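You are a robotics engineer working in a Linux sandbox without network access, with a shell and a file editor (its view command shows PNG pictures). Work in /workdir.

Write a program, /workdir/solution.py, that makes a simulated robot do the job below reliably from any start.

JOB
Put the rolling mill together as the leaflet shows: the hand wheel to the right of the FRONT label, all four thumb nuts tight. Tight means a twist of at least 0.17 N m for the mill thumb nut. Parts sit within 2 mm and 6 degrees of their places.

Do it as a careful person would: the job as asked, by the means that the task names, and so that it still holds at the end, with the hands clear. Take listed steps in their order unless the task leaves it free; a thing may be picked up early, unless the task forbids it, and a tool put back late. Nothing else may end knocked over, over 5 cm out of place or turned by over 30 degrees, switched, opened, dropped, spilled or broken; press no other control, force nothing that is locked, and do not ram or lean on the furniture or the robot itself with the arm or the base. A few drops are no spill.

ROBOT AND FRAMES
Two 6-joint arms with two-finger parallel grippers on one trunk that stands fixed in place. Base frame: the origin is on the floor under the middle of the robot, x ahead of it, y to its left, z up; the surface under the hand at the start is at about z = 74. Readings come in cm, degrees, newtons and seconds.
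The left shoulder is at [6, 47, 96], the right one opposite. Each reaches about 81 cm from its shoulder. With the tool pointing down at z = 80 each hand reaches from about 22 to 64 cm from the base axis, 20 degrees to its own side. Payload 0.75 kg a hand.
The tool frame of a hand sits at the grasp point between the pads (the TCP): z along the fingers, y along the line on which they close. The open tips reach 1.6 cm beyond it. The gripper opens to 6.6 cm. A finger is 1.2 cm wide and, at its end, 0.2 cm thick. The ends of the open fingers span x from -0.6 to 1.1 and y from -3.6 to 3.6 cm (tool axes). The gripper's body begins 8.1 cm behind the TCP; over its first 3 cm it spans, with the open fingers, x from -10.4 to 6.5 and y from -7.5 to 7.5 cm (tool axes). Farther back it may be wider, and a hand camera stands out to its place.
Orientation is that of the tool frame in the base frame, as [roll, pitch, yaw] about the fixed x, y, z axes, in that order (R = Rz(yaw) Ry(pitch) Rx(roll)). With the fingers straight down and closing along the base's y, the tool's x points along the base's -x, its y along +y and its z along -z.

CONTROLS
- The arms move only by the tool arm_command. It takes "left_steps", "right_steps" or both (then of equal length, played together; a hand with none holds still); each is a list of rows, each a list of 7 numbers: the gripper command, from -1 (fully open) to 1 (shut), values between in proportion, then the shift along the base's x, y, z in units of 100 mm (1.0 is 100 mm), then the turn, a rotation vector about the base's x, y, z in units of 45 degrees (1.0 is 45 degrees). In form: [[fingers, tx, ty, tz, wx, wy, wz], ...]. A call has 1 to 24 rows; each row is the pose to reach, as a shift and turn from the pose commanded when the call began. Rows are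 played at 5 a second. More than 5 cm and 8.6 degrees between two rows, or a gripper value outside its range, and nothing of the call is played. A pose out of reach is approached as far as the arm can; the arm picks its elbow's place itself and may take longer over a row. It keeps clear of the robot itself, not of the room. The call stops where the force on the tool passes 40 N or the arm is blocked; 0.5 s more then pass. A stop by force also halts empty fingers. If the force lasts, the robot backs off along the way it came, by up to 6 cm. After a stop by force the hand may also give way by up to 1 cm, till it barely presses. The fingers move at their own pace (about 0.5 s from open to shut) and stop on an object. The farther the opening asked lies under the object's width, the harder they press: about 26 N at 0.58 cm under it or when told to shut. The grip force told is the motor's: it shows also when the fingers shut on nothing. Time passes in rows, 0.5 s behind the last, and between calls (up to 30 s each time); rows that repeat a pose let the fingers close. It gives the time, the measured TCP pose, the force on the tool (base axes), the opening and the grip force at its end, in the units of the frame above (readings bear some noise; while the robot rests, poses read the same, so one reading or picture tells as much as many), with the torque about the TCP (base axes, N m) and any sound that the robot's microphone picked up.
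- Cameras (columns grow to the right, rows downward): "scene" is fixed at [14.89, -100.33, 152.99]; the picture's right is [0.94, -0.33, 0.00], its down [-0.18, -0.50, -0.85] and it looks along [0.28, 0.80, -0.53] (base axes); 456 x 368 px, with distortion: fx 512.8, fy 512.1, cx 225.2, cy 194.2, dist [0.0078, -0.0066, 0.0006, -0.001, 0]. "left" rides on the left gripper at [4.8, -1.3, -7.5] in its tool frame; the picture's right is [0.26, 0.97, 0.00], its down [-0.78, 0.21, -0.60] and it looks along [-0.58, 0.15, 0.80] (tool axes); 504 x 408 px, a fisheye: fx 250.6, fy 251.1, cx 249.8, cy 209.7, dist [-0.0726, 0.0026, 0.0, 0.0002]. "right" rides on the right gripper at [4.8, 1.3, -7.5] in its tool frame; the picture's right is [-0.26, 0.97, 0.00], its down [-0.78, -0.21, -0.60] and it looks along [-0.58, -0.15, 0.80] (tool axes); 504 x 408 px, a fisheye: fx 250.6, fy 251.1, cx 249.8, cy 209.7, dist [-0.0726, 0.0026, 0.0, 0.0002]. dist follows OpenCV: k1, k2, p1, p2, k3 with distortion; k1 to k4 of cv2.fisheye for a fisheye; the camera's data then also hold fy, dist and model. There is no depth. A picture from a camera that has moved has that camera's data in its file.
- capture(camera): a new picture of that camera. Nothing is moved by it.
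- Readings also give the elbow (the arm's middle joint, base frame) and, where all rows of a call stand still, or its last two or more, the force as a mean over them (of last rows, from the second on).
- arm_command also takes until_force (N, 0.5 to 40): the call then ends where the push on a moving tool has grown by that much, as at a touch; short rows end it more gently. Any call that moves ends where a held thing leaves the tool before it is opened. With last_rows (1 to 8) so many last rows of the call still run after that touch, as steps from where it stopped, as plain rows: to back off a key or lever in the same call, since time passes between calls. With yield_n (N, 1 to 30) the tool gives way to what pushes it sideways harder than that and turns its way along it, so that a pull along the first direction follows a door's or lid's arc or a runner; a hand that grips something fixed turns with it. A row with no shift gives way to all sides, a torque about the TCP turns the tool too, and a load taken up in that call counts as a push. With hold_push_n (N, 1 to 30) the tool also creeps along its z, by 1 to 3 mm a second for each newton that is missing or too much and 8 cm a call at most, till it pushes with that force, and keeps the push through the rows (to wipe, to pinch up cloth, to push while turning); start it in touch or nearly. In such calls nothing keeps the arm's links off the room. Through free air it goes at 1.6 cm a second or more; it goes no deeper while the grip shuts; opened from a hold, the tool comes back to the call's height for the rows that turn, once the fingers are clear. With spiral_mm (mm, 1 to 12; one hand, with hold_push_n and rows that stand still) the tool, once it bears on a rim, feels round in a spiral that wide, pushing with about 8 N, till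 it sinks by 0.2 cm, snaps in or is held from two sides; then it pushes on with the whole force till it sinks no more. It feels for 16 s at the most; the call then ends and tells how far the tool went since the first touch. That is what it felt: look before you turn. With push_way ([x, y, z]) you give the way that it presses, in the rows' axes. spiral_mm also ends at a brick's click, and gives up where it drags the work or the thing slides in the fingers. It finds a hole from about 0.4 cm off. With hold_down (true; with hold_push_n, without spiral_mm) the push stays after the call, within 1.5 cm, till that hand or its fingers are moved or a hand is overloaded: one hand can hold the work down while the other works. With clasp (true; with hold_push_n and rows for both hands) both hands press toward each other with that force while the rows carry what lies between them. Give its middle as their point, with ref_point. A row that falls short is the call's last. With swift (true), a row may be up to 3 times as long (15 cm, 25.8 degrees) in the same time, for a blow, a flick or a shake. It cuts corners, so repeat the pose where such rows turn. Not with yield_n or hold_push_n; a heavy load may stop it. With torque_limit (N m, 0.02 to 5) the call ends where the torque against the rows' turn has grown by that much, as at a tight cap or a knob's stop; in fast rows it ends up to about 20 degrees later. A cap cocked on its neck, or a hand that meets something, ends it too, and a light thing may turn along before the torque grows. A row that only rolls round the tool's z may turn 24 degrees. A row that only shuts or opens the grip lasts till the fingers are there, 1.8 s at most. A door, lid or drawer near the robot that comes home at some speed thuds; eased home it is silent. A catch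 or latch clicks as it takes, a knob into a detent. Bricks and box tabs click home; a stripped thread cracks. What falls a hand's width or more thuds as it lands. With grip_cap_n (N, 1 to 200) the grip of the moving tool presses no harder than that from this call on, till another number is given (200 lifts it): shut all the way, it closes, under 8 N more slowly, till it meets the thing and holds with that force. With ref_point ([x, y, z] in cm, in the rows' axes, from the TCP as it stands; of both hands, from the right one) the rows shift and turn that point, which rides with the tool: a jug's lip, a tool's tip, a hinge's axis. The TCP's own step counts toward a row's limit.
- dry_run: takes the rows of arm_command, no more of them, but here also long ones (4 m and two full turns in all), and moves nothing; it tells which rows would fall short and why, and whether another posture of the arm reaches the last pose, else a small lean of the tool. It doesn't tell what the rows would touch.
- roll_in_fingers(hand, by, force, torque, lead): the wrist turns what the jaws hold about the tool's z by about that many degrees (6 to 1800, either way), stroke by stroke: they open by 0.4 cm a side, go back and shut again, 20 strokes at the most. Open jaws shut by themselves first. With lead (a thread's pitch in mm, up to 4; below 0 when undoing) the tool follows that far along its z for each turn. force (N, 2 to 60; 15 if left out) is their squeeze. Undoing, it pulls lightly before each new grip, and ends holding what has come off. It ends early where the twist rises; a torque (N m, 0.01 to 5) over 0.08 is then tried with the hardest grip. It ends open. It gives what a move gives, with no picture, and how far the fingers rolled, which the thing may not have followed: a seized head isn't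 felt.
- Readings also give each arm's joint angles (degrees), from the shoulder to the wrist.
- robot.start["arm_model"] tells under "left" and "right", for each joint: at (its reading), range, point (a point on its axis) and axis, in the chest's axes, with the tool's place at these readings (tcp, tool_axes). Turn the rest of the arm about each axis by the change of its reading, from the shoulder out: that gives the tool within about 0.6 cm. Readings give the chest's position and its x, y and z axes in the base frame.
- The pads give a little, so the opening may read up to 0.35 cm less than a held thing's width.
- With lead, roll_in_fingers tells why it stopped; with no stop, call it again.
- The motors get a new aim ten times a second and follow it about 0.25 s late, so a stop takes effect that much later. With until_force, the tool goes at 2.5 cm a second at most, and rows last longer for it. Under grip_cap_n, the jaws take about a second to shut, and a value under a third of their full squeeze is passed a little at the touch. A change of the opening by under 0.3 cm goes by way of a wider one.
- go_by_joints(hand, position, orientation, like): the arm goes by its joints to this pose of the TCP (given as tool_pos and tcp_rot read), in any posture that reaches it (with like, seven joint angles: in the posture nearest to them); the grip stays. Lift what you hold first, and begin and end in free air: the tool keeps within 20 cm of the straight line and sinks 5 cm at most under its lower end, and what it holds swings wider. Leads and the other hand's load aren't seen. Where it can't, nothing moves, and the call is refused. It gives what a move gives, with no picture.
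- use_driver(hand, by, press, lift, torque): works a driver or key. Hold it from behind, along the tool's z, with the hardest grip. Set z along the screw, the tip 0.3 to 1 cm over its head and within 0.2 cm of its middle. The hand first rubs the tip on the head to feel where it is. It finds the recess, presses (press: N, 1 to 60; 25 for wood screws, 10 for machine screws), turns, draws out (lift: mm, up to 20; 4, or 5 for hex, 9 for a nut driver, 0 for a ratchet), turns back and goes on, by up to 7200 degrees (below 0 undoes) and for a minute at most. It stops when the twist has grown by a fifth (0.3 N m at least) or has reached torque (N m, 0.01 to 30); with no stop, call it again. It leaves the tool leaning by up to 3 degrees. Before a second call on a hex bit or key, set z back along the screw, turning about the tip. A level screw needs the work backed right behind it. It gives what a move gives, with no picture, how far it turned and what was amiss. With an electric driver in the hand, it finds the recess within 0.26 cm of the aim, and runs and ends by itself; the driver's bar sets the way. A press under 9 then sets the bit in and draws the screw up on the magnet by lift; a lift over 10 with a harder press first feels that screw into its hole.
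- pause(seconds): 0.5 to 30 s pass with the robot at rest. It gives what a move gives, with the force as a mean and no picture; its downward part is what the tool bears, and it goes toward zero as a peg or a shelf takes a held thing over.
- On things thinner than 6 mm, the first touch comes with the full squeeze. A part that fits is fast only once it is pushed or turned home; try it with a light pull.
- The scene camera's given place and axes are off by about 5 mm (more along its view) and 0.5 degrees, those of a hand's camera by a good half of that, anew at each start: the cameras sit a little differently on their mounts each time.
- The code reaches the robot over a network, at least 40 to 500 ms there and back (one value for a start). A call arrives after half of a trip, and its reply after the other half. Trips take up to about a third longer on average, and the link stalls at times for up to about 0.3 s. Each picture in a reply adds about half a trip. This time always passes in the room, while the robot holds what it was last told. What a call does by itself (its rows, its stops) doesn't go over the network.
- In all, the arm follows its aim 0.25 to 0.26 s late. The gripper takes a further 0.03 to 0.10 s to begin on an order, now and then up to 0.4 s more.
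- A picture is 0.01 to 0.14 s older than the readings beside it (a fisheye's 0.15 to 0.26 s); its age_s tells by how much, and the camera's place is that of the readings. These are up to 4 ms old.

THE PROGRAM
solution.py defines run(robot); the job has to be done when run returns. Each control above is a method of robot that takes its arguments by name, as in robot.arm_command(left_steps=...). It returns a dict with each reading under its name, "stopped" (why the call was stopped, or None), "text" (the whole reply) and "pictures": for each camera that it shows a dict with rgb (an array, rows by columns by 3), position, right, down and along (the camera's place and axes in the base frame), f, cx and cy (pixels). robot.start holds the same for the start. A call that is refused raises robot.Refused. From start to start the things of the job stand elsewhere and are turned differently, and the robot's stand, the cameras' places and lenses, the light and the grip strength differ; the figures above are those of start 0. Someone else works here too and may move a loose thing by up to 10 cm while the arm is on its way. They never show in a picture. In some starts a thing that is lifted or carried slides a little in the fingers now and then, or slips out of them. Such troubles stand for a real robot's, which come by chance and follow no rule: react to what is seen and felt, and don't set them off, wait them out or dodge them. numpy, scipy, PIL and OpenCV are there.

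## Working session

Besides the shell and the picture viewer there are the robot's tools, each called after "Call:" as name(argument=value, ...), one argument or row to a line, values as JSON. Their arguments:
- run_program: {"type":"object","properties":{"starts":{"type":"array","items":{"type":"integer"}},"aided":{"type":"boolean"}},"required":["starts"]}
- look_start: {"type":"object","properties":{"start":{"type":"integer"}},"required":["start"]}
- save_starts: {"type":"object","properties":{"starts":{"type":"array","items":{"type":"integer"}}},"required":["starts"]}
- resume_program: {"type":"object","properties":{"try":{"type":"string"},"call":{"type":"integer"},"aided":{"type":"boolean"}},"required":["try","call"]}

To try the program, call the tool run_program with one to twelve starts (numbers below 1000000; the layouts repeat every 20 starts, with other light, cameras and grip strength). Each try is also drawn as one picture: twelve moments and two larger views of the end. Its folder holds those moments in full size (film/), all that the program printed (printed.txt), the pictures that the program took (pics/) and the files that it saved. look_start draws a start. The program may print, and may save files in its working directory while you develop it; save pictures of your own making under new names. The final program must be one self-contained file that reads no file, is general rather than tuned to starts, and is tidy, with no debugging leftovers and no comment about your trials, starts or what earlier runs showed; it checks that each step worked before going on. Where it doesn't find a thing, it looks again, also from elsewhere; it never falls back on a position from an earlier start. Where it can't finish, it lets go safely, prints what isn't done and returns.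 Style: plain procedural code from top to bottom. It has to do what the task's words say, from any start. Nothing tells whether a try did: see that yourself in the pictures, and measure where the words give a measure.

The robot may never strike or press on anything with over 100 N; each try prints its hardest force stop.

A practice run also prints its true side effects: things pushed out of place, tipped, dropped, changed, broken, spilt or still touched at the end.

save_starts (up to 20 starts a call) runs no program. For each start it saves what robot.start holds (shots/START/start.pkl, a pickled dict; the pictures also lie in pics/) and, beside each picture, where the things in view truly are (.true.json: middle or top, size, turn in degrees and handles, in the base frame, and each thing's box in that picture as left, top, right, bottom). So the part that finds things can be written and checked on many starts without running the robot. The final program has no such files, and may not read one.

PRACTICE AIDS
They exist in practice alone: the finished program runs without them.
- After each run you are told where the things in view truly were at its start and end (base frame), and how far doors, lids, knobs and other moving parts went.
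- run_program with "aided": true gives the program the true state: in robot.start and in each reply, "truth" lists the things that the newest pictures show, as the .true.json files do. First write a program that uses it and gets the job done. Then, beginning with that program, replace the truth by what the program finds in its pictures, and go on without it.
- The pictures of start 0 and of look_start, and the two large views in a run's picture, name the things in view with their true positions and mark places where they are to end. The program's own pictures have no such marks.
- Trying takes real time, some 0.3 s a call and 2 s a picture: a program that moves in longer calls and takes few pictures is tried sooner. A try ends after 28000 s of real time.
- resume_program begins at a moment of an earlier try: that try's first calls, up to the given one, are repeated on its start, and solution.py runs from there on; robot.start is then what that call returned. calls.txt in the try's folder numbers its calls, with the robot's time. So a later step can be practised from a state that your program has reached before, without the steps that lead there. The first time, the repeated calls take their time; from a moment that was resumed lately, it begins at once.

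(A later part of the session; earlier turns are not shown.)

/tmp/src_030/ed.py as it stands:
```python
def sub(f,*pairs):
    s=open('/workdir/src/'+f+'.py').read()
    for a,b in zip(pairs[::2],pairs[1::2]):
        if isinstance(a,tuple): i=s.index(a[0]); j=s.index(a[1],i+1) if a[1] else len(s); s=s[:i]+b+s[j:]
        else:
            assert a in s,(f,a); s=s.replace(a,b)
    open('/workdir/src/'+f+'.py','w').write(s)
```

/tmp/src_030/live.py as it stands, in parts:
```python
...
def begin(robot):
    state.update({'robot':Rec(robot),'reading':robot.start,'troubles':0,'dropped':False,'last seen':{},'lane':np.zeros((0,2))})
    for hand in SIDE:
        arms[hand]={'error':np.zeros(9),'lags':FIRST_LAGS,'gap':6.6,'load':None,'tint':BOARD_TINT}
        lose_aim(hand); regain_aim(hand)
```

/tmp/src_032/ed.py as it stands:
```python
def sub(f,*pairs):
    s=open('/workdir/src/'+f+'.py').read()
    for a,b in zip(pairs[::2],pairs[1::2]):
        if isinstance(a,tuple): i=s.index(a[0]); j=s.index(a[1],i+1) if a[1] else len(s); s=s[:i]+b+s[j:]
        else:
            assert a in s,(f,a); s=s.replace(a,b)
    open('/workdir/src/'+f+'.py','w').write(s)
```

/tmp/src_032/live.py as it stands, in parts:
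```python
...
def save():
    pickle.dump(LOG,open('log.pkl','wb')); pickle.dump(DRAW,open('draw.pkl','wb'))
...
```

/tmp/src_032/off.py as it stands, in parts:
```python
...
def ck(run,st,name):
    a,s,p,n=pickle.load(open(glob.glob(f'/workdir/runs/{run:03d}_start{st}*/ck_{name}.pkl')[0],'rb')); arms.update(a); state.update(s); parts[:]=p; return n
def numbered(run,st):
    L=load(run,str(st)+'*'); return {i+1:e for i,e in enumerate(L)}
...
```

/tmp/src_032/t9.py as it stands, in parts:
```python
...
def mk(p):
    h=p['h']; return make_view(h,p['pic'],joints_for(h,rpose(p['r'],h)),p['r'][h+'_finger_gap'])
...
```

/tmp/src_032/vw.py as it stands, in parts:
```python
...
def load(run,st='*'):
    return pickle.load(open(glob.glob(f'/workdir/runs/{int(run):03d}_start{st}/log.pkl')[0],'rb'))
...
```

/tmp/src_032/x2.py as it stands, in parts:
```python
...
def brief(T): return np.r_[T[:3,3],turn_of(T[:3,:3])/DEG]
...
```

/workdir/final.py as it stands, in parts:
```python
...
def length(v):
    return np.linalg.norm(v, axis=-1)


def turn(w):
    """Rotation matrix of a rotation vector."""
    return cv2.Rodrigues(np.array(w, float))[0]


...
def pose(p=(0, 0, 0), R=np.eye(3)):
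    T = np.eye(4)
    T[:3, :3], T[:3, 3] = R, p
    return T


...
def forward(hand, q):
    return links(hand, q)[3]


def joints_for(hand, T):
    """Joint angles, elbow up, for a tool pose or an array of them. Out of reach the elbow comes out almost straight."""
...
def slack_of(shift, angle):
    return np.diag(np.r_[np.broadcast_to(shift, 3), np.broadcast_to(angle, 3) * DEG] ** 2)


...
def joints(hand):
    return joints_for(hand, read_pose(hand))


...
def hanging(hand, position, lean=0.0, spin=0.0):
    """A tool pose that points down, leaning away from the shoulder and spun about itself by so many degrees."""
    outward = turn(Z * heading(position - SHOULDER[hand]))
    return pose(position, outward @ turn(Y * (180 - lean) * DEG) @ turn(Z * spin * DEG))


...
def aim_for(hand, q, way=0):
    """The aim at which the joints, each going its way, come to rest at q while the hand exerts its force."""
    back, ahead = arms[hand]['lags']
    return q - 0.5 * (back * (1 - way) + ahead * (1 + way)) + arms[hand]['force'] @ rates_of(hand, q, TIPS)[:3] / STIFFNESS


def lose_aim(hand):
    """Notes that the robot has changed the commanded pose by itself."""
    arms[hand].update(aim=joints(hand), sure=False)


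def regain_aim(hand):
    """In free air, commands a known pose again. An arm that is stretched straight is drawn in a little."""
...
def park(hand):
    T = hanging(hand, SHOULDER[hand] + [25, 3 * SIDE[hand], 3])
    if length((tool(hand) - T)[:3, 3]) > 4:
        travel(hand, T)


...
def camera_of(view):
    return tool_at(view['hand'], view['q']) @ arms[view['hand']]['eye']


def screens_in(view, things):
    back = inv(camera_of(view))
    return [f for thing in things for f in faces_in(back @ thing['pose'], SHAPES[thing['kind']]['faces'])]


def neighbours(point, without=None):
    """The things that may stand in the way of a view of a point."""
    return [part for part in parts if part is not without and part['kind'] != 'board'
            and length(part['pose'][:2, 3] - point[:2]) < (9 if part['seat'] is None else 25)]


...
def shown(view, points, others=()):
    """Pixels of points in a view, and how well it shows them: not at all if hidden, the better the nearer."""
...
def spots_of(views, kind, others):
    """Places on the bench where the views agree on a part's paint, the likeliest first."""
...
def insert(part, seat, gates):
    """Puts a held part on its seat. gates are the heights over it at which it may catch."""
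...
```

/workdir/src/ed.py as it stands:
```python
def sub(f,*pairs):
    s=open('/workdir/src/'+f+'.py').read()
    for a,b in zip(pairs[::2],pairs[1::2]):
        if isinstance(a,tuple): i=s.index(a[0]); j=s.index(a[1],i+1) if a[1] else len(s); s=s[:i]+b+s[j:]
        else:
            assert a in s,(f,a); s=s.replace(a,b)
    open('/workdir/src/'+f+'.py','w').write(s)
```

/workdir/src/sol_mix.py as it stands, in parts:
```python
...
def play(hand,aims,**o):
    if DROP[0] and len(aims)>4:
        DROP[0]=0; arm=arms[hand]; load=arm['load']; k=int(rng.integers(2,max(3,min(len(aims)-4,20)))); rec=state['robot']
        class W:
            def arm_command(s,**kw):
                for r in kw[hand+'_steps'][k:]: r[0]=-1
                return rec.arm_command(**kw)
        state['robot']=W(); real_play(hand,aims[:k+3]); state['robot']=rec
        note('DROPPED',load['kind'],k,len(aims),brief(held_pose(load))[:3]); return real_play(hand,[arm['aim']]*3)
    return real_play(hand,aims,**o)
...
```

Call:
run_program(
  starts=[204,207,208,209,210,211,212,213],
)

```text
start 204: the program ran to its end; ended at 1510 s after 925 calls; force stops 0; side effects: none; picture: runs/039_start204/film.png
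truly, at the start (base frame, cm): bronze bearing block middle [30.1, 32.3, 75.6], turned 133.0 degrees; bronze bearing block middle [63.0, 33.2, 75.2], turned 178.0 degrees; hand wheel roller middle [50.4, 28.1, 77.9], turned -90.0 degrees; double bearing block middle [56.1, 39.7, 75.9], turned -73.0 degrees; double bearing block middle [26.9, 25.7, 75.5], turned 3.0 degrees; plain roller middle [57.7, 29.0, 77.9], turned -90.0 degrees; blue bearing cap middle [54.5, -3.4, 76.0], turned -120.0 degrees; blue bearing cap middle [30.2, 39.6, 75.6], turned -61.0 degrees; mill yoke middle [47.8, -22.4, 76.3], turned -79.0 degrees; adjusting gear middle [29.5, 10.9, 75.7], turned -85.0 degrees; adjusting gear middle [27.6, -3.8, 75.4], turned 66.0 degrees; gap handle middle [34.1, -17.4, 77.2], turned 53.0 degrees; mill thumb nut middle [34.9, 16.8, 75.5], turned -148.0 degrees; mill thumb nut middle [35.0, 8.2, 75.5], turned -90.0 degrees; mill thumb nut middle [35.0, 2.4, 75.5], turned -90.0 degrees; mill thumb nut middle [35.0, -3.4, 75.5], turned -90.0 degrees
truly, at the end (base frame, cm): hand wheel roller middle [48.4, 7.2, 79.7], turned -92.0 degrees; double bearing block middle [48.3, 3.9, 81.3], turned 88.0 degrees; plain roller middle [48.5, 8.1, 82.8], turned -92.0 degrees; blue bearing cap middle [48.3, 3.9, 84.1], turned -92.0 degrees; mill yoke middle [48.5, 8.1, 86.7], turned -92.0 degrees; adjusting gear middle [48.3, 4.0, 87.4], turned -59.0 degrees; adjusting gear middle [48.6, 12.3, 87.4], turned 101.0 degrees; gap handle middle [48.5, 8.2, 88.8], turned 88.0 degrees; mill thumb nut middle [44.3, 12.4, 86.9], turned 180.0 degrees; mill thumb nut middle [52.9, 12.1, 86.9], turned -110.0 degrees; mill thumb nut middle [44.0, 4.0, 86.9], turned -115.0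 degrees; mill thumb nut middle [52.6, 3.8, 86.9], turned -157.0 degrees
Trying again, because the arm was stopped on its way.
Trying again, because the arm was stopped on its way.
The mill is assembled.

start 207: the program ran to its end; ended at 2027 s after 1071 calls; force stops 0; side effects: none; picture: runs/039_start207/film.png
truly, at the start (base frame, cm): bronze bearing block middle [39.7, 25.0, 75.6], turned 145.0 degrees; bronze bearing block middle [63.4, 8.3, 75.6], turned -17.0 degrees; hand wheel roller middle [55.4, 23.1, 77.9], turned -90.0 degrees; double bearing block middle [35.2, -10.2, 76.3], turned 170.0 degrees; double bearing block middle [44.4, 14.0, 76.3], turned -70.0 degrees; plain roller middle [62.7, 24.0, 77.9], turned -90.0 degrees; blue bearing cap middle [63.9, 38.7, 75.2], turned -154.0 degrees; blue bearing cap middle [47.7, 40.7, 75.2], turned 47.0 degrees; mill yoke middle [64.5, -24.0, 76.6], turned 88.0 degrees; adjusting gear middle [50.9, -11.7, 75.8], turned 20.0 degrees; adjusting gear middle [51.0, -24.2, 75.8], turned -1.0 degrees; gap handle middle [36.8, -24.4, 77.2], turned 170.0 degrees; mill thumb nut middle [42.0, 8.4, 75.5], turned -167.0 degrees; mill thumb nut middle [40.0, 3.2, 75.5], turned -90.0 degrees; mill thumb nut middle [40.0, -2.6, 75.5], turned -90.0 degrees; mill thumb nut middle [41.3, -11.3, 75.5], turned 157.0 degrees
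truly, at the end (base frame, cm): hand wheel roller middle [53.1, 1.0, 79.7], turned -92.0 degrees; double bearing block middle [53.0, -2.2, 81.3], turned -92.0 degrees; plain roller middle [53.1, 1.9, 82.8], turned -92.0 degrees; blue bearing cap middle [53.0, -2.2, 84.1], turned 88.0 degrees; mill yoke middle [53.1, 2.0, 86.7], turned 89.0 degrees; adjusting gear middle [53.0, -2.2, 87.4], turned -15.0 degrees; adjusting gear middle [53.2, 6.2, 87.4], turned -13.0 degrees; gap handle middle [53.1, 2.0, 88.8], turned 88.0 degrees; mill thumb nut middle [49.0, 6.3, 86.9], turned 172.0 degrees; mill thumb nut middle [57.5, 6.0, 86.9], turned -77.0 degrees; mill thumb nut middle [57.3, -2.4, 86.9], turned 152.0 degrees; mill thumb nut middle [48.7, -2.1, 86.9], turned 125.0 degrees
The mill is assembled.

start 208: the program ran to its end; ended at 2049 s after 1044 calls; force stops 0; side effects: none; picture: runs/039_start208/film.png
truly, at the start (base frame, cm): bronze bearing block middle [35.6, 17.9, 75.6], turned 146.0 degrees; bronze bearing block middle [44.5, 29.4, 75.6], turned 85.0 degrees; hand wheel roller middle [55.4, 23.1, 77.9], turned -90.0 degrees; double bearing block middle [39.7, 42.5, 75.5], turned -163.0 degrees; double bearing block middle [57.0, 34.7, 75.9], turned -180.0 degrees; plain roller middle [62.7, 24.0, 77.9], turned -90.0 degrees; blue bearing cap middle [38.5, -13.6, 76.0], turned -111.0 degrees; blue bearing cap middle [47.2, 40.3, 75.2], turned 1.0 degrees; mill yoke middle [61.1, -13.6, 77.1], turned 133.0 degrees; adjusting gear middle [43.2, -25.3, 75.8], turned -113.0 degrees; adjusting gear middle [54.5, -31.4, 75.0], turned 156.0 degrees; gap handle middle [32.8, 0.9, 76.4], turned 118.0 degrees; mill thumb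 nut middle [40.0, 9.0, 75.5], turned -90.0 degrees; mill thumb nut middle [40.0, 3.2, 75.5], turned -90.0 degrees; mill thumb nut middle [40.0, -2.6, 75.5], turned -90.0 degrees; mill thumb nut middle [40.0, -8.4, 75.5], turned -90.0 degrees
truly, at the end (base frame, cm): hand wheel roller middle [52.8, 2.0, 79.7], turned -97.0 degrees; double bearing block middle [52.4, -1.2, 81.3], turned -97.0 degrees; plain roller middle [52.9, 3.0, 82.8], turned -97.0 degrees; blue bearing cap middle [52.4, -1.2, 84.1], turned 83.0 degrees; mill yoke middle [53.0, 2.9, 86.7], turned 83.0 degrees; adjusting gear middle [52.5, -1.3, 87.4], turned -154.0 degrees; adjusting gear middle [53.5, 7.1, 87.4], turned -64.0 degrees; gap handle middle [53.0, 2.9, 88.8], turned 84.0 degrees; mill thumb nut middle [49.1, 7.6, 86.9], turned -125.0 degrees; mill thumb nut middle [57.7, 6.6, 86.9], turned -105.0 degrees; mill thumb nut middle [56.7, -1.7, 86.9], turned 162.0 degrees; mill thumb nut middle [48.2, -0.7, 86.9], turned -134.0 degrees
The mill is assembled.

start 209: the program ran to its end; ended at 450 s after 280 calls; force stops 0; side effects: mill frame was pushed out of place; picture: runs/039_start209/film.png
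truly, at the start (base frame, cm): bronze bearing block middle [64.1, 11.7, 75.6], turned -34.0 degrees; bronze bearing block middle [55.8, 34.3, 75.2], turned -74.0 degrees; hand wheel roller middle [55.4, 23.1, 77.9], turned -90.0 degrees; double bearing block middle [68.8, 20.4, 75.9], turned 96.0 degrees; double bearing block middle [41.2, 10.4, 76.3], turned 174.0 degrees; plain roller middle [62.7, 24.0, 77.9], turned -90.0 degrees; blue bearing cap middle [57.4, 41.4, 75.2], turned 176.0 degrees; blue bearing cap middle [37.9, 40.7, 75.2], turned 134.0 degrees; mill yoke middle [59.5, -17.0, 77.1], turned -90.0 degrees; adjusting gear middle [54.2, -32.0, 75.0], turned -108.0 degrees; adjusting gear middle [48.1, -18.5, 75.8], turned 10.0 degrees; gap handle middle [35.2, -21.6, 77.2], turned 56.0 degrees; mill thumb nut middle [41.3, 15.5, 75.5], turned 165.0 degrees; mill thumb nut middle [40.0, 3.2, 75.5], turned -90.0 degrees; mill thumb nut middle [40.0, -2.6, 75.5], turned -90.0 degrees; mill thumb nut middle [41.7, -8.6, 75.5], turned 159.0 degrees
truly, at the end (base frame, cm): bronze bearing block middle [39.9, 4.7, 79.0], turned -87.0 degrees; bronze bearing block middle [56.0, 34.7, 75.2], turned -71.0 degrees; hand wheel roller middle [55.3, 23.2, 77.9], turned -90.0 degrees; double bearing block middle [68.8, 20.4, 75.9], turned 95.0 degrees; double bearing block middle [46.9, 29.1, 76.3], turned -121.0 degrees; plain roller middle [62.6, 24.1, 77.9], turned -90.0 degrees; blue bearing cap middle [57.4, 41.4, 75.2], turned 176.0 degrees; blue bearing cap middle [37.9, 40.7, 75.2], turned 134.0 degrees; mill yoke middle [59.4, -16.9, 77.1], turned -90.0 degrees; adjusting gear middle [54.2, -32.0, 75.0], turned -108.0 degrees; adjusting gear middle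 [48.0, -18.4, 75.8], turned 10.0 degrees; gap handle middle [35.1, -21.5, 77.2], turned 56.0 degrees; mill thumb nut middle [47.7, 21.5, 75.5], turned 162.0 degrees; mill thumb nut middle [41.5, 23.9, 75.5], turned -66.0 degrees; mill thumb nut middle [37.1, -5.3, 75.5], turned 171.0 degrees; mill thumb nut middle [41.6, -8.5, 75.5], turned 159.0 degrees
Trying again, because the nut slipped from the fingers.
Trying again, because the bronze slipped from the fingers.

start 210: the program ran to its end; ended at 1627 s after 1001 calls; force stops 0; side effects: none; picture: runs/039_start210/film.png
truly, at the start (base frame, cm): bronze bearing block middle [59.7, 34.3, 75.3], turned 161.0 degrees; bronze bearing block middle [36.2, 26.7, 75.6], turned 4.0 degrees; hand wheel roller middle [55.4, 23.1, 77.9], turned -90.0 degrees; double bearing block middle [48.9, 33.7, 76.0], turned 32.0 degrees; double bearing block middle [31.5, 15.3, 75.2], turned 171.0 degrees; plain roller middle [62.7, 24.0, 77.9], turned -90.0 degrees; blue bearing cap middle [46.3, 39.9, 75.2], turned -174.0 degrees; blue bearing cap middle [44.0, -8.5, 76.0], turned -15.0 degrees; mill yoke middle [55.3, -12.9, 77.0], turned 97.0 degrees; adjusting gear middle [33.2, -8.8, 75.5], turned 166.0 degrees; adjusting gear middle [52.8, -28.4, 75.5], turned 94.0 degrees; gap handle middle [35.8, -21.8, 77.2], turned -178.0 degrees; mill thumb nut middle [39.7, 12.1, 75.5], turned -6.0 degrees; mill thumb nut middle [40.4, 4.9, 75.5], turned -9.0 degrees; mill thumb nut middle [40.0, -2.6, 75.5], turned -90.0 degrees; mill thumb nut middle [40.0, -8.4, 75.5], turned -90.0 degrees
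truly, at the end (base frame, cm): hand wheel roller middle [52.7, 2.0, 79.7], turned -96.0 degrees; double bearing block middle [52.4, -1.2, 81.3], turned 84.0 degrees; plain roller middle [52.8, 3.0, 82.8], turned -96.0 degrees; blue bearing cap middle [52.4, -1.2, 84.1], turned -96.0 degrees; mill yoke middle [52.9, 3.0, 86.7], turned 84.0 degrees; adjusting gear middle [52.5, -1.1, 87.4], turned -152.0 degrees; adjusting gear middle [53.3, 7.2, 87.4], turned -129.0 degrees; gap handle middle [52.9, 3.0, 88.8], turned 83.0 degrees; mill thumb nut middle [49.0, 7.6, 86.9], turned -9.0 degrees; mill thumb nut middle [48.1, -0.8, 86.9], turned -30.0 degrees; mill thumb nut middle [57.5, 6.7, 86.9], turned -123.0 degrees; mill thumb nut middle [56.7, -1.7, 86.9], turned -110.0 degrees
The mill is assembled.

start 211: the program ran to its end; ended at 1829 s after 1064 calls; force stops 0; side effects: none; picture: runs/039_start211/film.png
truly, at the start (base frame, cm): bronze bearing block middle [29.1, 19.6, 75.4], turned 162.0 degrees; bronze bearing block middle [34.6, 17.0, 75.6], turned -23.0 degrees; hand wheel roller middle [50.4, 23.1, 77.9], turned -90.0 degrees; double bearing block middle [28.0, 4.2, 75.5], turned -156.0 degrees; plain roller middle [57.7, 24.0, 77.9], turned -90.0 degrees; blue bearing cap middle [50.5, 34.8, 75.6], turned 121.0 degrees; blue bearing cap middle [35.3, 27.5, 76.0], turned -141.0 degrees; mill yoke middle [48.9, -28.2, 76.3], turned 105.0 degrees; adjusting gear middle [61.3, -15.6, 75.8], turned 88.0 degrees; adjusting gear middle [27.6, -15.4, 75.4], turned -123.0 degrees; gap handle middle [60.0, -24.4, 77.2], turned -66.0 degrees; mill thumb nut middle [36.4, 11.5, 75.5], turned 53.0 degrees; mill thumb nut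 middle [35.0, 3.2, 75.5], turned -90.0 degrees; mill thumb nut middle [36.2, -3.4, 75.5], turned -75.0 degrees; mill thumb nut middle [36.0, -11.8, 75.5], turned 167.0 degrees; mill frame middle [49.0, 3.0, 81.1], turned -90.0 degrees
truly, at the end (base frame, cm): hand wheel roller middle [47.0, 2.3, 79.7], turned -99.0 degrees; double bearing block middle [46.5, -0.8, 81.3], turned -99.0 degrees; plain roller middle [47.2, 3.3, 82.8], turned -99.0 degrees; blue bearing cap middle [46.5, -0.8, 84.1], turned -99.0 degrees; mill yoke middle [47.2, 3.3, 86.7], turned -98.0 degrees; adjusting gear middle [47.8, 7.5, 87.4], turned 139.0 degrees; adjusting gear middle [46.6, -0.8, 87.4], turned 93.0 degrees; gap handle middle [47.2, 3.4, 88.8], turned 81.0 degrees; mill thumb nut middle [43.5, 8.1, 86.9], turned 67.0 degrees; mill thumb nut middle [52.0, 6.8, 86.9], turned -103.0 degrees; mill thumb nut middle [50.8, -1.5, 86.9], turned -46.0 degrees; mill thumb nut middle [42.3, -0.2, 86.9], turned 153.0 degrees; purple cloth middle [67.7, -42.4, 74.0], its own corners [[54.9, -29.3, 74.1], [54.4, -54.2, 74.1], [79.7, -54.9, 74.1], [80.1, -30.0, 74.2]], 100% lying open
The mill is assembled.

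start 212: the program ran to its end; ended at 1665 s after 1010 calls; force stops 0; side effects: none; picture: runs/039_start212/film.png
truly, at the start (base frame, cm): bronze bearing block middle [28.5, 24.8, 75.3], turned 62.0 degrees; bronze bearing block middle [63.2, 20.6, 75.3], turned 30.0 degrees; hand wheel roller middle [50.4, 28.1, 77.9], turned -90.0 degrees; double bearing block middle [37.2, 43.9, 75.5], turned -123.0 degrees; double bearing block middle [41.9, 30.9, 76.3], turned 13.0 degrees; plain roller middle [57.7, 29.0, 77.9], turned -90.0 degrees; blue bearing cap middle [29.5, -7.8, 75.7], turned 81.0 degrees; blue bearing cap middle [68.8, 33.0, 75.2], turned -49.0 degrees; mill yoke middle [55.6, -22.3, 76.4], turned 22.0 degrees; adjusting gear middle [46.9, -10.8, 75.8], turned -100.0 degrees; adjusting gear middle [27.9, 9.3, 75.4], turned -103.0 degrees; gap handle middle [36.3, -9.9, 77.2], turned 107.0 degrees; mill thumb nut middle [36.7, 20.2, 75.5], turned -85.0 degrees; mill thumb nut middle [36.8, 9.8, 75.5], turned -55.0 degrees; mill thumb nut middle [35.0, 2.4, 75.5], turned -90.0 degrees; mill thumb nut middle [35.0, -3.4, 75.5], turned -90.0 degrees
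truly, at the end (base frame, cm): hand wheel roller middle [46.8, 7.3, 79.7], turned -95.0 degrees; double bearing block middle [46.6, 4.1, 81.3], turned 85.0 degrees; plain roller middle [46.9, 8.2, 82.8], turned -95.0 degrees; blue bearing cap middle [46.5, 4.1, 84.1], turned 85.0 degrees; mill yoke middle [47.0, 8.2, 86.7], turned 85.0 degrees; adjusting gear middle [47.3, 12.4, 87.4], turned 30.0 degrees; adjusting gear middle [46.6, 4.0, 87.4], turned -84.0 degrees; gap handle middle [47.0, 8.2, 88.8], turned 86.0 degrees; mill thumb nut middle [51.5, 12.1, 86.9], turned 34.0 degrees; mill thumb nut middle [43.0, 12.8, 86.9], turned -13.0 degrees; mill thumb nut middle [42.3, 4.4, 86.9], turned -147.0 degrees; mill thumb nut middle [50.9, 3.7, 86.9], turned -143.0 degrees
Trying again, because the handle is not where it was.
The mill is assembled.

start 213: the program ran to its end; ended at 1918 s after 937 calls; force stops 2, the hardest at 44 N; side effects: mill frame was pushed out of place; picture: runs/039_start213/film.png
truly, at the start (base frame, cm): bronze bearing block middle [44.7, 36.7, 74.8], turned -65.0 degrees; bronze bearing block middle [35.7, 32.5, 75.6], turned 33.0 degrees; hand wheel roller middle [55.4, 23.1, 77.9], turned -90.0 degrees; double bearing block middle [33.1, 4.0, 75.9], turned -32.0 degrees; double bearing block middle [55.2, 34.3, 76.0], turned 47.0 degrees; plain roller middle [62.7, 24.0, 77.9], turned -90.0 degrees; blue bearing cap middle [37.2, 14.1, 76.0], turned -102.0 degrees; blue bearing cap middle [44.6, -5.1, 76.0], turned -151.0 degrees; mill yoke middle [62.0, -13.4, 77.1], turned -37.0 degrees; adjusting gear middle [43.0, -28.5, 75.5], turned 91.0 degrees; adjusting gear middle [51.2, -28.9, 75.5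], turned -125.0 degrees; gap handle middle [33.1, -18.3, 76.8], turned 179.0 degrees; mill thumb nut middle [40.0, 9.0, 75.5], turned -90.0 degrees; mill thumb nut middle [42.0, 4.7, 75.5], turned 30.0 degrees; mill thumb nut middle [40.0, -2.6, 75.5], turned -90.0 degrees; mill thumb nut middle [40.0, -8.4, 75.5], turned -90.0 degrees
truly, at the end (base frame, cm): bronze bearing block middle [39.8, 13.8, 79.0], turned -87.0 degrees; hand wheel roller middle [40.1, 8.6, 79.7], turned -88.0 degrees; double bearing block middle [39.9, 13.8, 81.3], turned 93.0 degrees; double bearing block middle [40.3, 5.4, 81.3], turned 93.0 degrees; plain roller middle [40.1, 9.5, 82.9], turned -87.0 degrees; blue bearing cap middle [43.9, 28.4, 76.0], turned -120.0 degrees; blue bearing cap middle [46.7, 24.0, 76.0], turned -150.0 degrees; mill yoke middle [61.9, -13.4, 77.1], turned -37.0 degrees; adjusting gear middle [42.9, -28.5, 75.5], turned 92.0 degrees; adjusting gear middle [51.1, -28.8, 75.5], turned -124.0 degrees; gap handle middle [33.0, -18.3, 76.8], turned 180.0 degrees; mill thumb nut middle [39.6, 29.2, 75.5], turned -168.0 degrees; mill thumb nut middle [43.4, 18.5, 75.5], turned 0.0 degrees; mill thumb nut middle [36.9, -3.9, 75.5], turned -115.0 degrees; mill thumb nut middle [39.9, -8.4, 75.5], turned -90.0 degrees; mill frame middle [40.1, 9.6, 81.1], turned -87.0 degrees
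Trying again, because the nut slipped from the fingers.
Trying again, because the wheel slipped from the fingers.
Trying again, because the double slipped from the fingers.
Trying again, because the cap is not where it was.
Trying again, because a cap was not found.
Trying again, because a cap was not found.
Trying again, because a cap was not found.
Trying again, because a cap was not found.
Trying again, because a cap was not found.
Trying again, because a cap was not found.
Trying again, because a cap was not found.
Trying again, because a cap was not found.
Not done: mounting a cap, mounting a cap, mounting a yoke, mounting a nut, mounting a nut, mounting a nut, mounting a nut, tightening a nut, tightening a nut, tightening a nut, tightening a nut, mounting a gear, mounting a gear, mounting the handle, putting the mill back.
```

```bash
cd /workdir
tail -22 runs/039_start209/out.txt | cut -c1-160 | grep -v '^ *[~^]*$'; echo; ./lg 39 204 | grep -E '!!|TROUBLE' | cut -c1-130; echo; ./lg 39 213 | grep -v SEATED | cut -c1-130 | head -18
```

```text
  File "/workdir/src/p5_motion.py", line 71, in play
    lose(arm['load'], 'slipped from the fingers')
  File "/workdir/src/pa_steps.py", line 31, in lose
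    raise Trouble(f'the {part["kind"]} {why}')
<run_path>.Trouble: the bronze slipped from the fingers
During handling of the above exception, another exception occurred:
Traceback (most recent call last):
  File "solution.py", line 25, in run
    try: whole(Rec(robot))
  File "/workdir/src/pb_run.py", line 160, in run
    if not attempt(*job):
  File "/workdir/src/pb_run.py", line 135, in attempt
    except (Trouble, state['robot'].Refused) as trouble:
AttributeError: 'W' object has no attribute 'Refused'

10 !! arm_command stopped in row 21 (right hand): the arm was blocked; the commanded pose is now the measured one []
10 TROUBLE the arm was stopped on its way
18 !! arm_command stopped in row 20 (right hand): the arm was blocked; the commanded pose is now the measured one []
18 TROUBLE the arm was stopped on its way
268 !! arm_command ["left hand out of reach, approached as far as the arm can: row 1 (row 1: the arm can't take that pose from thi

118 DROPPED nut 7 14 [43.7 25.2 80.32]
119 TROUBLE the nut slipped from the fingers
127 LANDED nut None missing 0 [56.91 35.21 75.02] 53
141 !! arm_command stopped in row 3 (left hand): the force on the tool passed its limit at 44 N (the readings are from after the s
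142 !! arm_command stopped in row 8 (left hand): the force on the tool passed its limit at 40 N (the readings are from after the s
183 !! arm_command ["left hand out of reach, approached as far as the arm can: row 2 (row 2: the arm would meet the robot's body; 
192 SHOVED [40.94 8.47 74.75 -.26 -.03 2.13] [40.91 8.98 74.8 0. 0. -.82]
256 !! arm_command ['heard: thud']
256 DROPPED wheel 7 21 [52.09 17.28 96.33]
257 TROUBLE the wheel slipped from the fingers
272 LANDED wheel None missing 0 [56.34 23.14 77.96] 10
320 !! arm_command ['heard: thud']
320 DROPPED double 8 22 [52.44 19.96 92.24]
321 TROUBLE the double slipped from the fingers
327 LANDED double None missing 0 [53.7 23.84 76.04] 90
431 TROUBLE the cap is not where it was
451 LANDED cap None missing 1 [41.07 4.3 81.21] 0
494 TROUBLE a cap was not found
```

```bash
cd /workdir; sed -i 's/        class W:/        class W:\n            Refused=rec.Refused/' src/sol_stress.py src/sol_mix.py; sed -i "s/state\['robot'\]=W(); real_play(hand,aims\[:k+3\]); state\['robot'\]=rec/state['robot']=W()\n        try: real_play(hand,aims[:k+3])\n        finally: state['robot']=rec/" src/sol_stress.py src/sol_mix.py; python3 - <<'E'
import pickle,numpy as np
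L=pickle.load(open('/workdir/runs/039_start204/log.pkl','rb'))
for i,e in enumerate(L[:28]):
    if e['kind']=='move':
        r=e['r']; h='left' if 'left_steps' in e['k'] or e['k'].get('hand')=='left' else 'right'
        if h=='right': print(i+1,e['name'][:2],r[h+'_tool_pos'],r[h+'_joint angles'], len(e['k'].get(h+'_steps',[])), np.round(e['k'].get('like',0)), np.round(e['k'].get('position',0),1), r[h+'_force'])
print(L[267]['r']['text'][-330:]); print(L[266]['r']['left_joint angles'],L[267]['r']['left_joint angles'])
E
./lf 39 213 100 146 "find|below|plan|pick|!!|down" | cut -c1-110; echo;  ./lf 39 213 425 494 "find|below|plan|pick|!!|spot" | cut -c1-100 | head -24; ./lf 39 213 50 180 "plan cap"
```

```text
2 go [34.61, 0.2, 97.8] [58.8, 62.2, 0.0, 2.1, 0.1, 119.0, 58.2] 0 [59. 36.  0. 51.  0. 93. 58.] [33.1 -2.3 98.3] [6.5, 11.0, 7.9]
10 ar [34.4, -0.2, 97.8] [58.7, 62.3, 0.0, 1.8, 0.0, 120.4, 58.2] 21 0 0 [1.8, 3.3, 2.8]
17 go [33.77, -1.23, 98.46] [58.8, 61.6, 0.0, 2.1, 0.0, 123.8, 58.2] 0 [59. 35.  0. 52. -0. 96. 58.] [32.4 -3.5 98.9] [6.6, 8.0, 6.2]
18 ar [54.78, -28.55, 102.56] [20.7, 57.4, 0.0, 2.0, 0.0, 126.8, 15.9] 20 0 0 [-1.8, 0.3, -0.2]
25 go [51.29, -29.92, 101.64] [20.7, 32.4, 0.0, 51.2, -0.1, 103.7, 15.8] 0 [ 21.  30.   0.  51.  -0. 103.  16.] [ 51.1 -29.9 103.6] [13.9, 6.4, 2.7]
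26 ar [31.02, -43.91, 99.37] [7.0, -19.1, 0.0, 122.5, 0.0, 76.1, 0.3] 14 0 0 [6.3, 3.2, 1.8]
27 ar [31.02, -44.01, 99.37] [6.7, -19.1, 0.0, 122.5, 0.2, 76.1, -0.2] 2 0 0 [6.6, 1.8, 1.9]
, 0.02]
right_finger_gap: 6.6
right_finger_force: 0.0
right_joint angles: [6.1, -19.6, 0.0, 123.1, 2.4, 75.8, -2.1]
right_elbow: [1.61, -47.5, 126.31]
left joints allow a turn about the tool's z of: [120.0, -220.0]
chest position: [0.01, 0.01, 95.99]
chest axes: [[1.0, 0.0, 0.0], [0.0, 1.0, 0.0], [0.0, 0.0, 1.0]]
stops so far: 2
[44.1, 39.3, 0.0, 80.7, 4.9, 55.4, -49.3] [44.0, 39.3, 0.0, 80.7, 5.0, 55.3, -49.4]
101 down [.03 .07 .13 -.17 -.15 .01]
103 plan nut [42.81 3.46 75.5 -0. -0. -12.51] cost 6.3 left [42.58 27.96 75.5 0. 0. -30.] lean 0 0 2.35 18
107 pick .54 [42.74 3.76 75.59 .11 -1.92 -12.05] [-.13 .28 .09 .32 -1.9 .45]
127 find nut False .11 [32.73 -.27 75.02 48.2 -4.6 -1.68]
127 find nut False .52 [56.91 35.21 75.59 41.87 42.99 93.88]
127 plan nut [40.95 7.93 75.5 -0. -0. -2.76] cost 6.1 left [42.58 27.96 75.5 0. 0. 30.] lean 0 0 2.35 18
129 pick .56 [40.8 8.11 75.58 -1.41 -.97 -1.48] [-.16 .17 .08 -1.38 -1. 1.28]
141 !! arm_command stopped in row 3 (left hand): the force on the tool passed its limit at 44 N (the readings 
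142 !! arm_command stopped in row 8 (left hand): the force on the tool passed its limit at 40 N (the readings 
142 down [.34 -.86 2.26 -2.12 -1.13 -.05]
145 plan double [33.92 3.07 75.88 -19.1 -10.79 56.15] cost 6.9 left [38.91 40.02 75.53 0. 0. 180.] lean 21 0 2

429 plan cap [38.73 23.53 75.97 0. 0. 150.] cost 1.6 left seat lean 0 0 2.45 3
431 pick .00 [38.39 23.49 75.97 -.01 -.09 149.37] [.27 .21 -.01 -.07 -.01 -.63]
437 spot mill 0 .5 [40.97 8.53 74.71 .2 -.24 2.15]
443 find cap False .66 [44.91 27.47 76.07 -.94 -1.32 149.33]
443 find cap False .64 [47.67 23.05 76.12 -.45 -.55 119.59]
443 below cap .01 [37.89 23.68 74.43 1.7 1.13 151.08]
447 find cap True .62 [44.93 27.44 76.12 1.06 3.34 149.19]
451 find cap True .47 [47.93 23. 75.97 -15.12 -1.36 118.64]
489 find cap False .65 [44.83 27.45 75.98 2.1 -.83 149.49]
494 find cap True .61 [44.94 27.47 76.09 .54 3.07 149.05]
56 plan cap [38.16 13.15 76.05 -2.24 -2.08 167.27] cost 4.9 left [38.68 23.52 75.97 0. 0. 150.] lean 2 0 2.45 4
70 plan cap [45.25 -6.22 75.98 0. 0. 118.04] cost 7.8 left [47.68 23.39 75.97 0. 0. 120.] lean 30 30 2.45 4
```

```bash
cd /workdir/src; cat > t42.py <<'E'
from off import *
ck(39,213,0); L=numbered(39,213); ks=[k for k in range(119,128) if L[k]['kind']=='pic']; V=[mk(L[k]) for k in ks[-2:]]
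T=pose((56.91,35.21,75.59),turn(np.array([41.87,42.99,93.88])*DEG)); out=[]
others=neighbours(T[:3,3]); print([(o['kind'],brief(o['pose'])) for o in others if o['kind']=='double'])
for v in V:
    c=camera_of(v); r=fit(v,SHAPES['nut'],inv(c)@T,slack_of(.1,1),screens_in(v,others),(2,)); print(ks,r['score'],r['count'],length(r['pose'][:3,3]))
from PIL import Image
W=np.hstack([v['rgb'] for v in V]).copy()
for j,v in enumerate(V):
    p=shown(v,T[None,:3,3])[0][0]; cv2.circle(W,(int(p[0])+504*j,int(p[1])),14,(255,0,255),1)
Image.fromarray(W).save('../v/a.png')
state['last seen']={'nut':T}
print(spots_of(V,'nut',[p for p in parts if p['kind'] not in ('board',)])[:8])
E
python3 t42.py; awk 'NR<=26{printf "%s%s(%.1f) ", $1, substr($4,1,1), $2-p} {p=$2}' ../runs/039_start204/calls.txt
cat > ../solution.py <<'E'
exec(open('/workdir/src/live.py').read())
def run(robot):
    print(robot.start['right_joint angles'], robot.start['arm_model']['right']['range'])
    T=hanging('right', SHOULDER['right'] + [25, 3, 3]); q=joints_for('right',T)
    r=robot.go_by_joints(hand='right',position=T[:3,3].tolist(),orientation=Rotation.from_matrix(T[:3,:3]).as_euler('xyz',True).tolist(),like=np.insert(q/DEG,2,0).tolist())
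    print(r['clock'],r['right_joint angles'],r['right_tool_pos'],r['stopped'],r['text'][-150:])
E
```

```text
[('double', array([ 56.27,  33.2 ,  75.99, -10.85,  14.78, 136.75]))]
[124, 127] 0.0 0.0 20.982740466706485
[124, 127] 0.5489874826065835 24.55507155819386 27.668063204919104
[[32.4 -0.4 75.6]
 [37.6 -5.2 75.6]
 [57.2 35.6 75.6]
 [35.2  5.6 75.6]
 [44.8 16.8 75.6]
 [34.  35.2 75.6]
 [34.4 47.6 75.6]
 [35.6 42.8 75.6]]
1g(0.8) 2g(1.7) 3a(2.1) 4a(1.5) 5c(0.2) 6a(1.5) 7c(0.2) 8a(1.4) 9c(0.1) 10a(6.3) 11a(1.4) 12c(0.2) 13a(1.4) 14c(0.2) 15a(1.4) 16c(0.1) 17g(2.7) 18a(5.1) 19a(1.5) 20c(0.2) 21a(1.3) 22c(0.2) 23a(1.3) 24c(0.2) 25g(2.5) 26a(3.5) 
```

View /workdir/v/a.png

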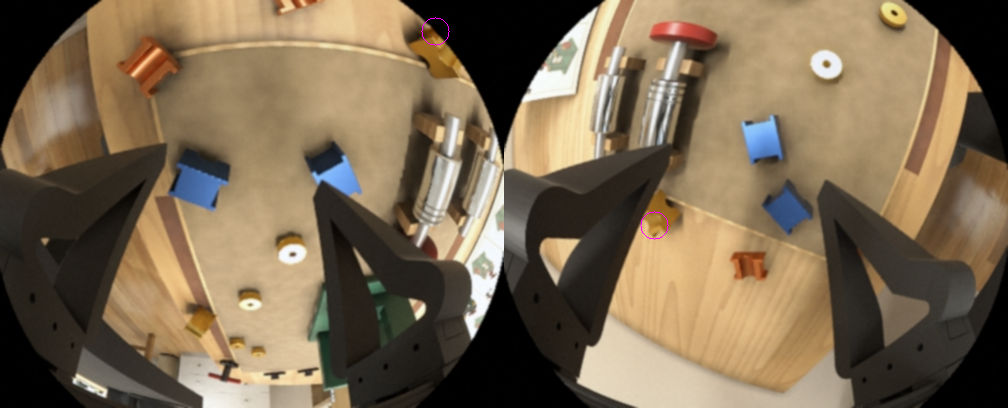

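Call:
run_program(
  starts=[204],
  aided=true,
)

```text
start 204: the program ran to its end; ended at 3 s after 1 calls; force stops 0; side effects: none; picture: runs/040_start204/film.png
truly, at the start (base frame, cm): bronze bearing block middle [30.1, 32.3, 75.6], turned 133.0 degrees; bronze bearing block middle [63.0, 33.2, 75.2], turned 178.0 degrees; hand wheel roller middle [50.4, 28.1, 77.9], turned -90.0 degrees; double bearing block middle [56.1, 39.7, 75.9], turned -73.0 degrees; double bearing block middle [26.9, 25.7, 75.5], turned 3.0 degrees; plain roller middle [57.7, 29.0, 77.9], turned -90.0 degrees; blue bearing cap middle [54.5, -3.4, 76.0], turned -120.0 degrees; blue bearing cap middle [30.2, 39.6, 75.6], turned -61.0 degrees; mill yoke middle [47.8, -22.4, 76.3], turned -79.0 degrees; adjusting gear middle [29.5, 10.9, 75.7], turned -85.0 degrees; adjusting gear middle [27.6, -3.8, 75.4], turned 66.0 degrees; gap handle middle [34.1, -17.4, 77.2], turned 53.0 degrees; mill thumb nut middle [34.9, 16.8, 75.5], turned -148.0 degrees; mill thumb nut middle [35.0, 8.2, 75.5], turned -90.0 degrees; mill thumb nut middle [35.0, 2.4, 75.5], turned -90.0 degrees; mill thumb nut middle [35.0, -3.4, 75.5], turned -90.0 degrees
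truly, at the end (base frame, cm): bronze bearing block middle [30.1, 32.3, 75.6], turned 133.0 degrees; bronze bearing block middle [63.0, 33.2, 75.2], turned 178.0 degrees; hand wheel roller middle [50.4, 28.1, 77.9], turned -90.0 degrees; double bearing block middle [56.1, 39.7, 75.9], turned -73.0 degrees; double bearing block middle [26.9, 25.7, 75.5], turned 3.0 degrees; plain roller middle [57.7, 29.0, 77.9], turned -90.0 degrees; blue bearing cap middle [54.5, -3.4, 76.0], turned -120.0 degrees; blue bearing cap middle [30.2, 39.6, 75.6], turned -61.0 degrees; mill yoke middle [47.8, -22.4, 76.3], turned -79.0 degrees; adjusting gear middle [29.5, 10.9, 75.7], turned -85.0 degrees; adjusting gear middle [27.6, -3.8, 75.4], turned 66.0 degrees; gap handle middle [34.1, -17.4, 77.2], turned 53.0 degrees; mill thumb nut middle [34.9, 16.8, 75.5], turned -148.0 degrees; mill thumb nut middle [35.0, 8.2, 75.5], turned -90.0 degrees; mill thumb nut middle [35.0, 2.4, 75.5], turned -90.0 degrees; mill thumb nut middle [35.0, -3.4, 75.5], turned -90.0 degrees
[58.8, 59.5, 0.0, 9.7, 0.1, 113.0, 58.2] [[-175.0, 175.0], [-104.0, 70.0], [0.0, 0.0], [2.0, 178.0], [-175.0, 175.0], [-105.0, 126.0], [-175.0, 175.0]]
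3.0 [16.4, 55.9, 0.0, 2.1, -0.1, 126.8, 11.3] [55.85, -32.31, 103.84] None , 126.8, 11.3]
right_elbow: [33.0, -39.01, 107.89]
chest position: [0.01, 0.01, 95.99]
chest axes: [[1.0, 0.0, 0.0], [0.0, 1.0, 0.0], [0.0, 0.0, 1.0]]
```

```bash
cd /workdir/src; cat > e1.py <<'E'
from ed import sub
sub('p5_motion', ('def regain_aim(hand):', 'def rows_between'), '''def regain_aim(hand):
    """In free air, commands a known pose again. An elbow that is stretched straight only bends along with the wrist."""
    arm = arms[hand]
    if arm['sure']:
        return
    aims = [np.clip(aim_for(hand, joints(hand)), AIM_LOW, AIM_HIGH)]
    if state['reading'][hand + '_joint angles'][3] < 12.5:
        waist, shoulder, _, _, _, roll = aims[0] / DEG
        aims = np.array([(waist, shoulder - 15, 18, 0, 55, roll), (waist, shoulder - 15, 40, 0, 112, roll)]) * DEG
    for aim in aims:
        T = forward(hand, aim)
        try:
            state['reading'] = state['robot'].go_by_joints(
                hand=hand, position=T[:3, 3].tolist(), like=np.insert(aim / DEG, 2, 0).tolist(),
                orientation=Rotation.from_matrix(T[:3, :3]).as_euler('xyz', True).tolist())
        except state['robot'].Refused:
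            return
        arm.update(aim=aim, sure=not state['reading']['stopped'])


''')
E
python3 e1.py; cat > ../solution.py <<'E'
exec(open('/workdir/src/live.py').read())
def run(robot):
    def say(t): r=state['reading']; print(t,r['clock'],r['right_joint angles'],r['right_tool_pos'],r['stopped'])
    def go(q):
        q=np.array(q)*DEG; T=forward('right',q)
        state['reading']=robot.go_by_joints(hand='right',position=T[:3,3].tolist(),orientation=Rotation.from_matrix(T[:3,:3]).as_euler('xyz',True).tolist(),like=np.insert(q/DEG,2,0).tolist())
    begin(robot); say('begun')
    for w,s in ((58,60),(40,64),(20,55)):
        go((w,s-20,35,0,120,w)); go((w,s-15,3,0,60,w)); go((w,s,2.2,0,118,w)); say('locked')
        lose_aim('right'); regain_aim('right'); say('freed')
    park('right'); say('parked')
E
```

```text
(no output)
```

Call:
run_program(
  starts=[204],
  aided=true,
)

```text
start 204: the program ran to its end; ended at 33 s after 17 calls; force stops 0; side effects: none; picture: runs/041_start204/film.png
truly, at the start (base frame, cm): bronze bearing block middle [30.1, 32.3, 75.6], turned 133.0 degrees; bronze bearing block middle [63.0, 33.2, 75.2], turned 178.0 degrees; hand wheel roller middle [50.4, 28.1, 77.9], turned -90.0 degrees; double bearing block middle [56.1, 39.7, 75.9], turned -73.0 degrees; double bearing block middle [26.9, 25.7, 75.5], turned 3.0 degrees; plain roller middle [57.7, 29.0, 77.9], turned -90.0 degrees; blue bearing cap middle [54.5, -3.4, 76.0], turned -120.0 degrees; blue bearing cap middle [30.2, 39.6, 75.6], turned -61.0 degrees; mill yoke middle [47.8, -22.4, 76.3], turned -79.0 degrees; adjusting gear middle [29.5, 10.9, 75.7], turned -85.0 degrees; adjusting gear middle [27.6, -3.8, 75.4], turned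 66.0 degrees; gap handle middle [34.1, -17.4, 77.2], turned 53.0 degrees; mill thumb nut middle [34.9, 16.8, 75.5], turned -148.0 degrees; mill thumb nut middle [35.0, 8.2, 75.5], turned -90.0 degrees; mill thumb nut middle [35.0, 2.4, 75.5], turned -90.0 degrees; mill thumb nut middle [35.0, -3.4, 75.5], turned -90.0 degrees
truly, at the end (base frame, cm): bronze bearing block middle [30.1, 32.3, 75.6], turned 133.0 degrees; bronze bearing block middle [63.0, 33.2, 75.2], turned 178.0 degrees; hand wheel roller middle [50.4, 28.1, 77.9], turned -90.0 degrees; double bearing block middle [56.1, 39.7, 75.9], turned -73.0 degrees; double bearing block middle [26.9, 25.7, 75.5], turned 3.0 degrees; plain roller middle [57.7, 29.0, 77.9], turned -90.0 degrees; blue bearing cap middle [54.5, -3.4, 76.0], turned -120.0 degrees; blue bearing cap middle [30.2, 39.6, 75.6], turned -61.0 degrees; mill yoke middle [47.8, -22.4, 76.3], turned -79.0 degrees; adjusting gear middle [29.5, 10.9, 75.7], turned -85.0 degrees; adjusting gear middle [27.6, -3.8, 75.4], turned 66.0 degrees; gap handle middle [34.1, -17.4, 77.2], turned 53.0 degrees; mill thumb nut middle [34.9, 16.8, 75.5], turned -148.0 degrees; mill thumb nut middle [35.0, 8.2, 75.5], turned -90.0 degrees; mill thumb nut middle [35.0, 2.4, 75.5], turned -90.0 degrees; mill thumb nut middle [35.0, -3.4, 75.5], turned -90.0 degrees
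begun 4.7 [58.7, 38.0, 0.0, 41.0, 0.0, 111.6, 58.1] [31.41, -5.18, 102.04] None
locked 10.0 [58.2, 51.0, 0.0, 22.3, -0.1, 107.9, 57.9] [35.22, 0.06, 98.95] None
freed 10.9 [58.2, 51.7, 0.0, 22.0, -0.1, 108.1, 57.9] [35.23, 0.1, 98.38] None
locked 16.4 [39.9, 55.8, 0.0, 21.3, 0.0, 108.4, 39.9] [48.56, -11.39, 94.75] None
freed 17.3 [39.9, 56.0, 0.0, 23.4, 0.0, 107.1, 39.9] [48.51, -11.44, 93.52] None
locked 22.7 [19.9, 47.0, 0.0, 21.0, 0.0, 108.4, 19.9] [57.78, -28.23, 103.37] None
freed 23.7 [19.9, 47.1, 0.0, 23.1, 0.0, 107.4, 19.9] [57.8, -28.22, 102.22] None
parked 33.1 [6.5, -19.4, 0.0, 122.8, 0.2, 75.6, -0.5] [31.0, -44.09, 99.34] None
```

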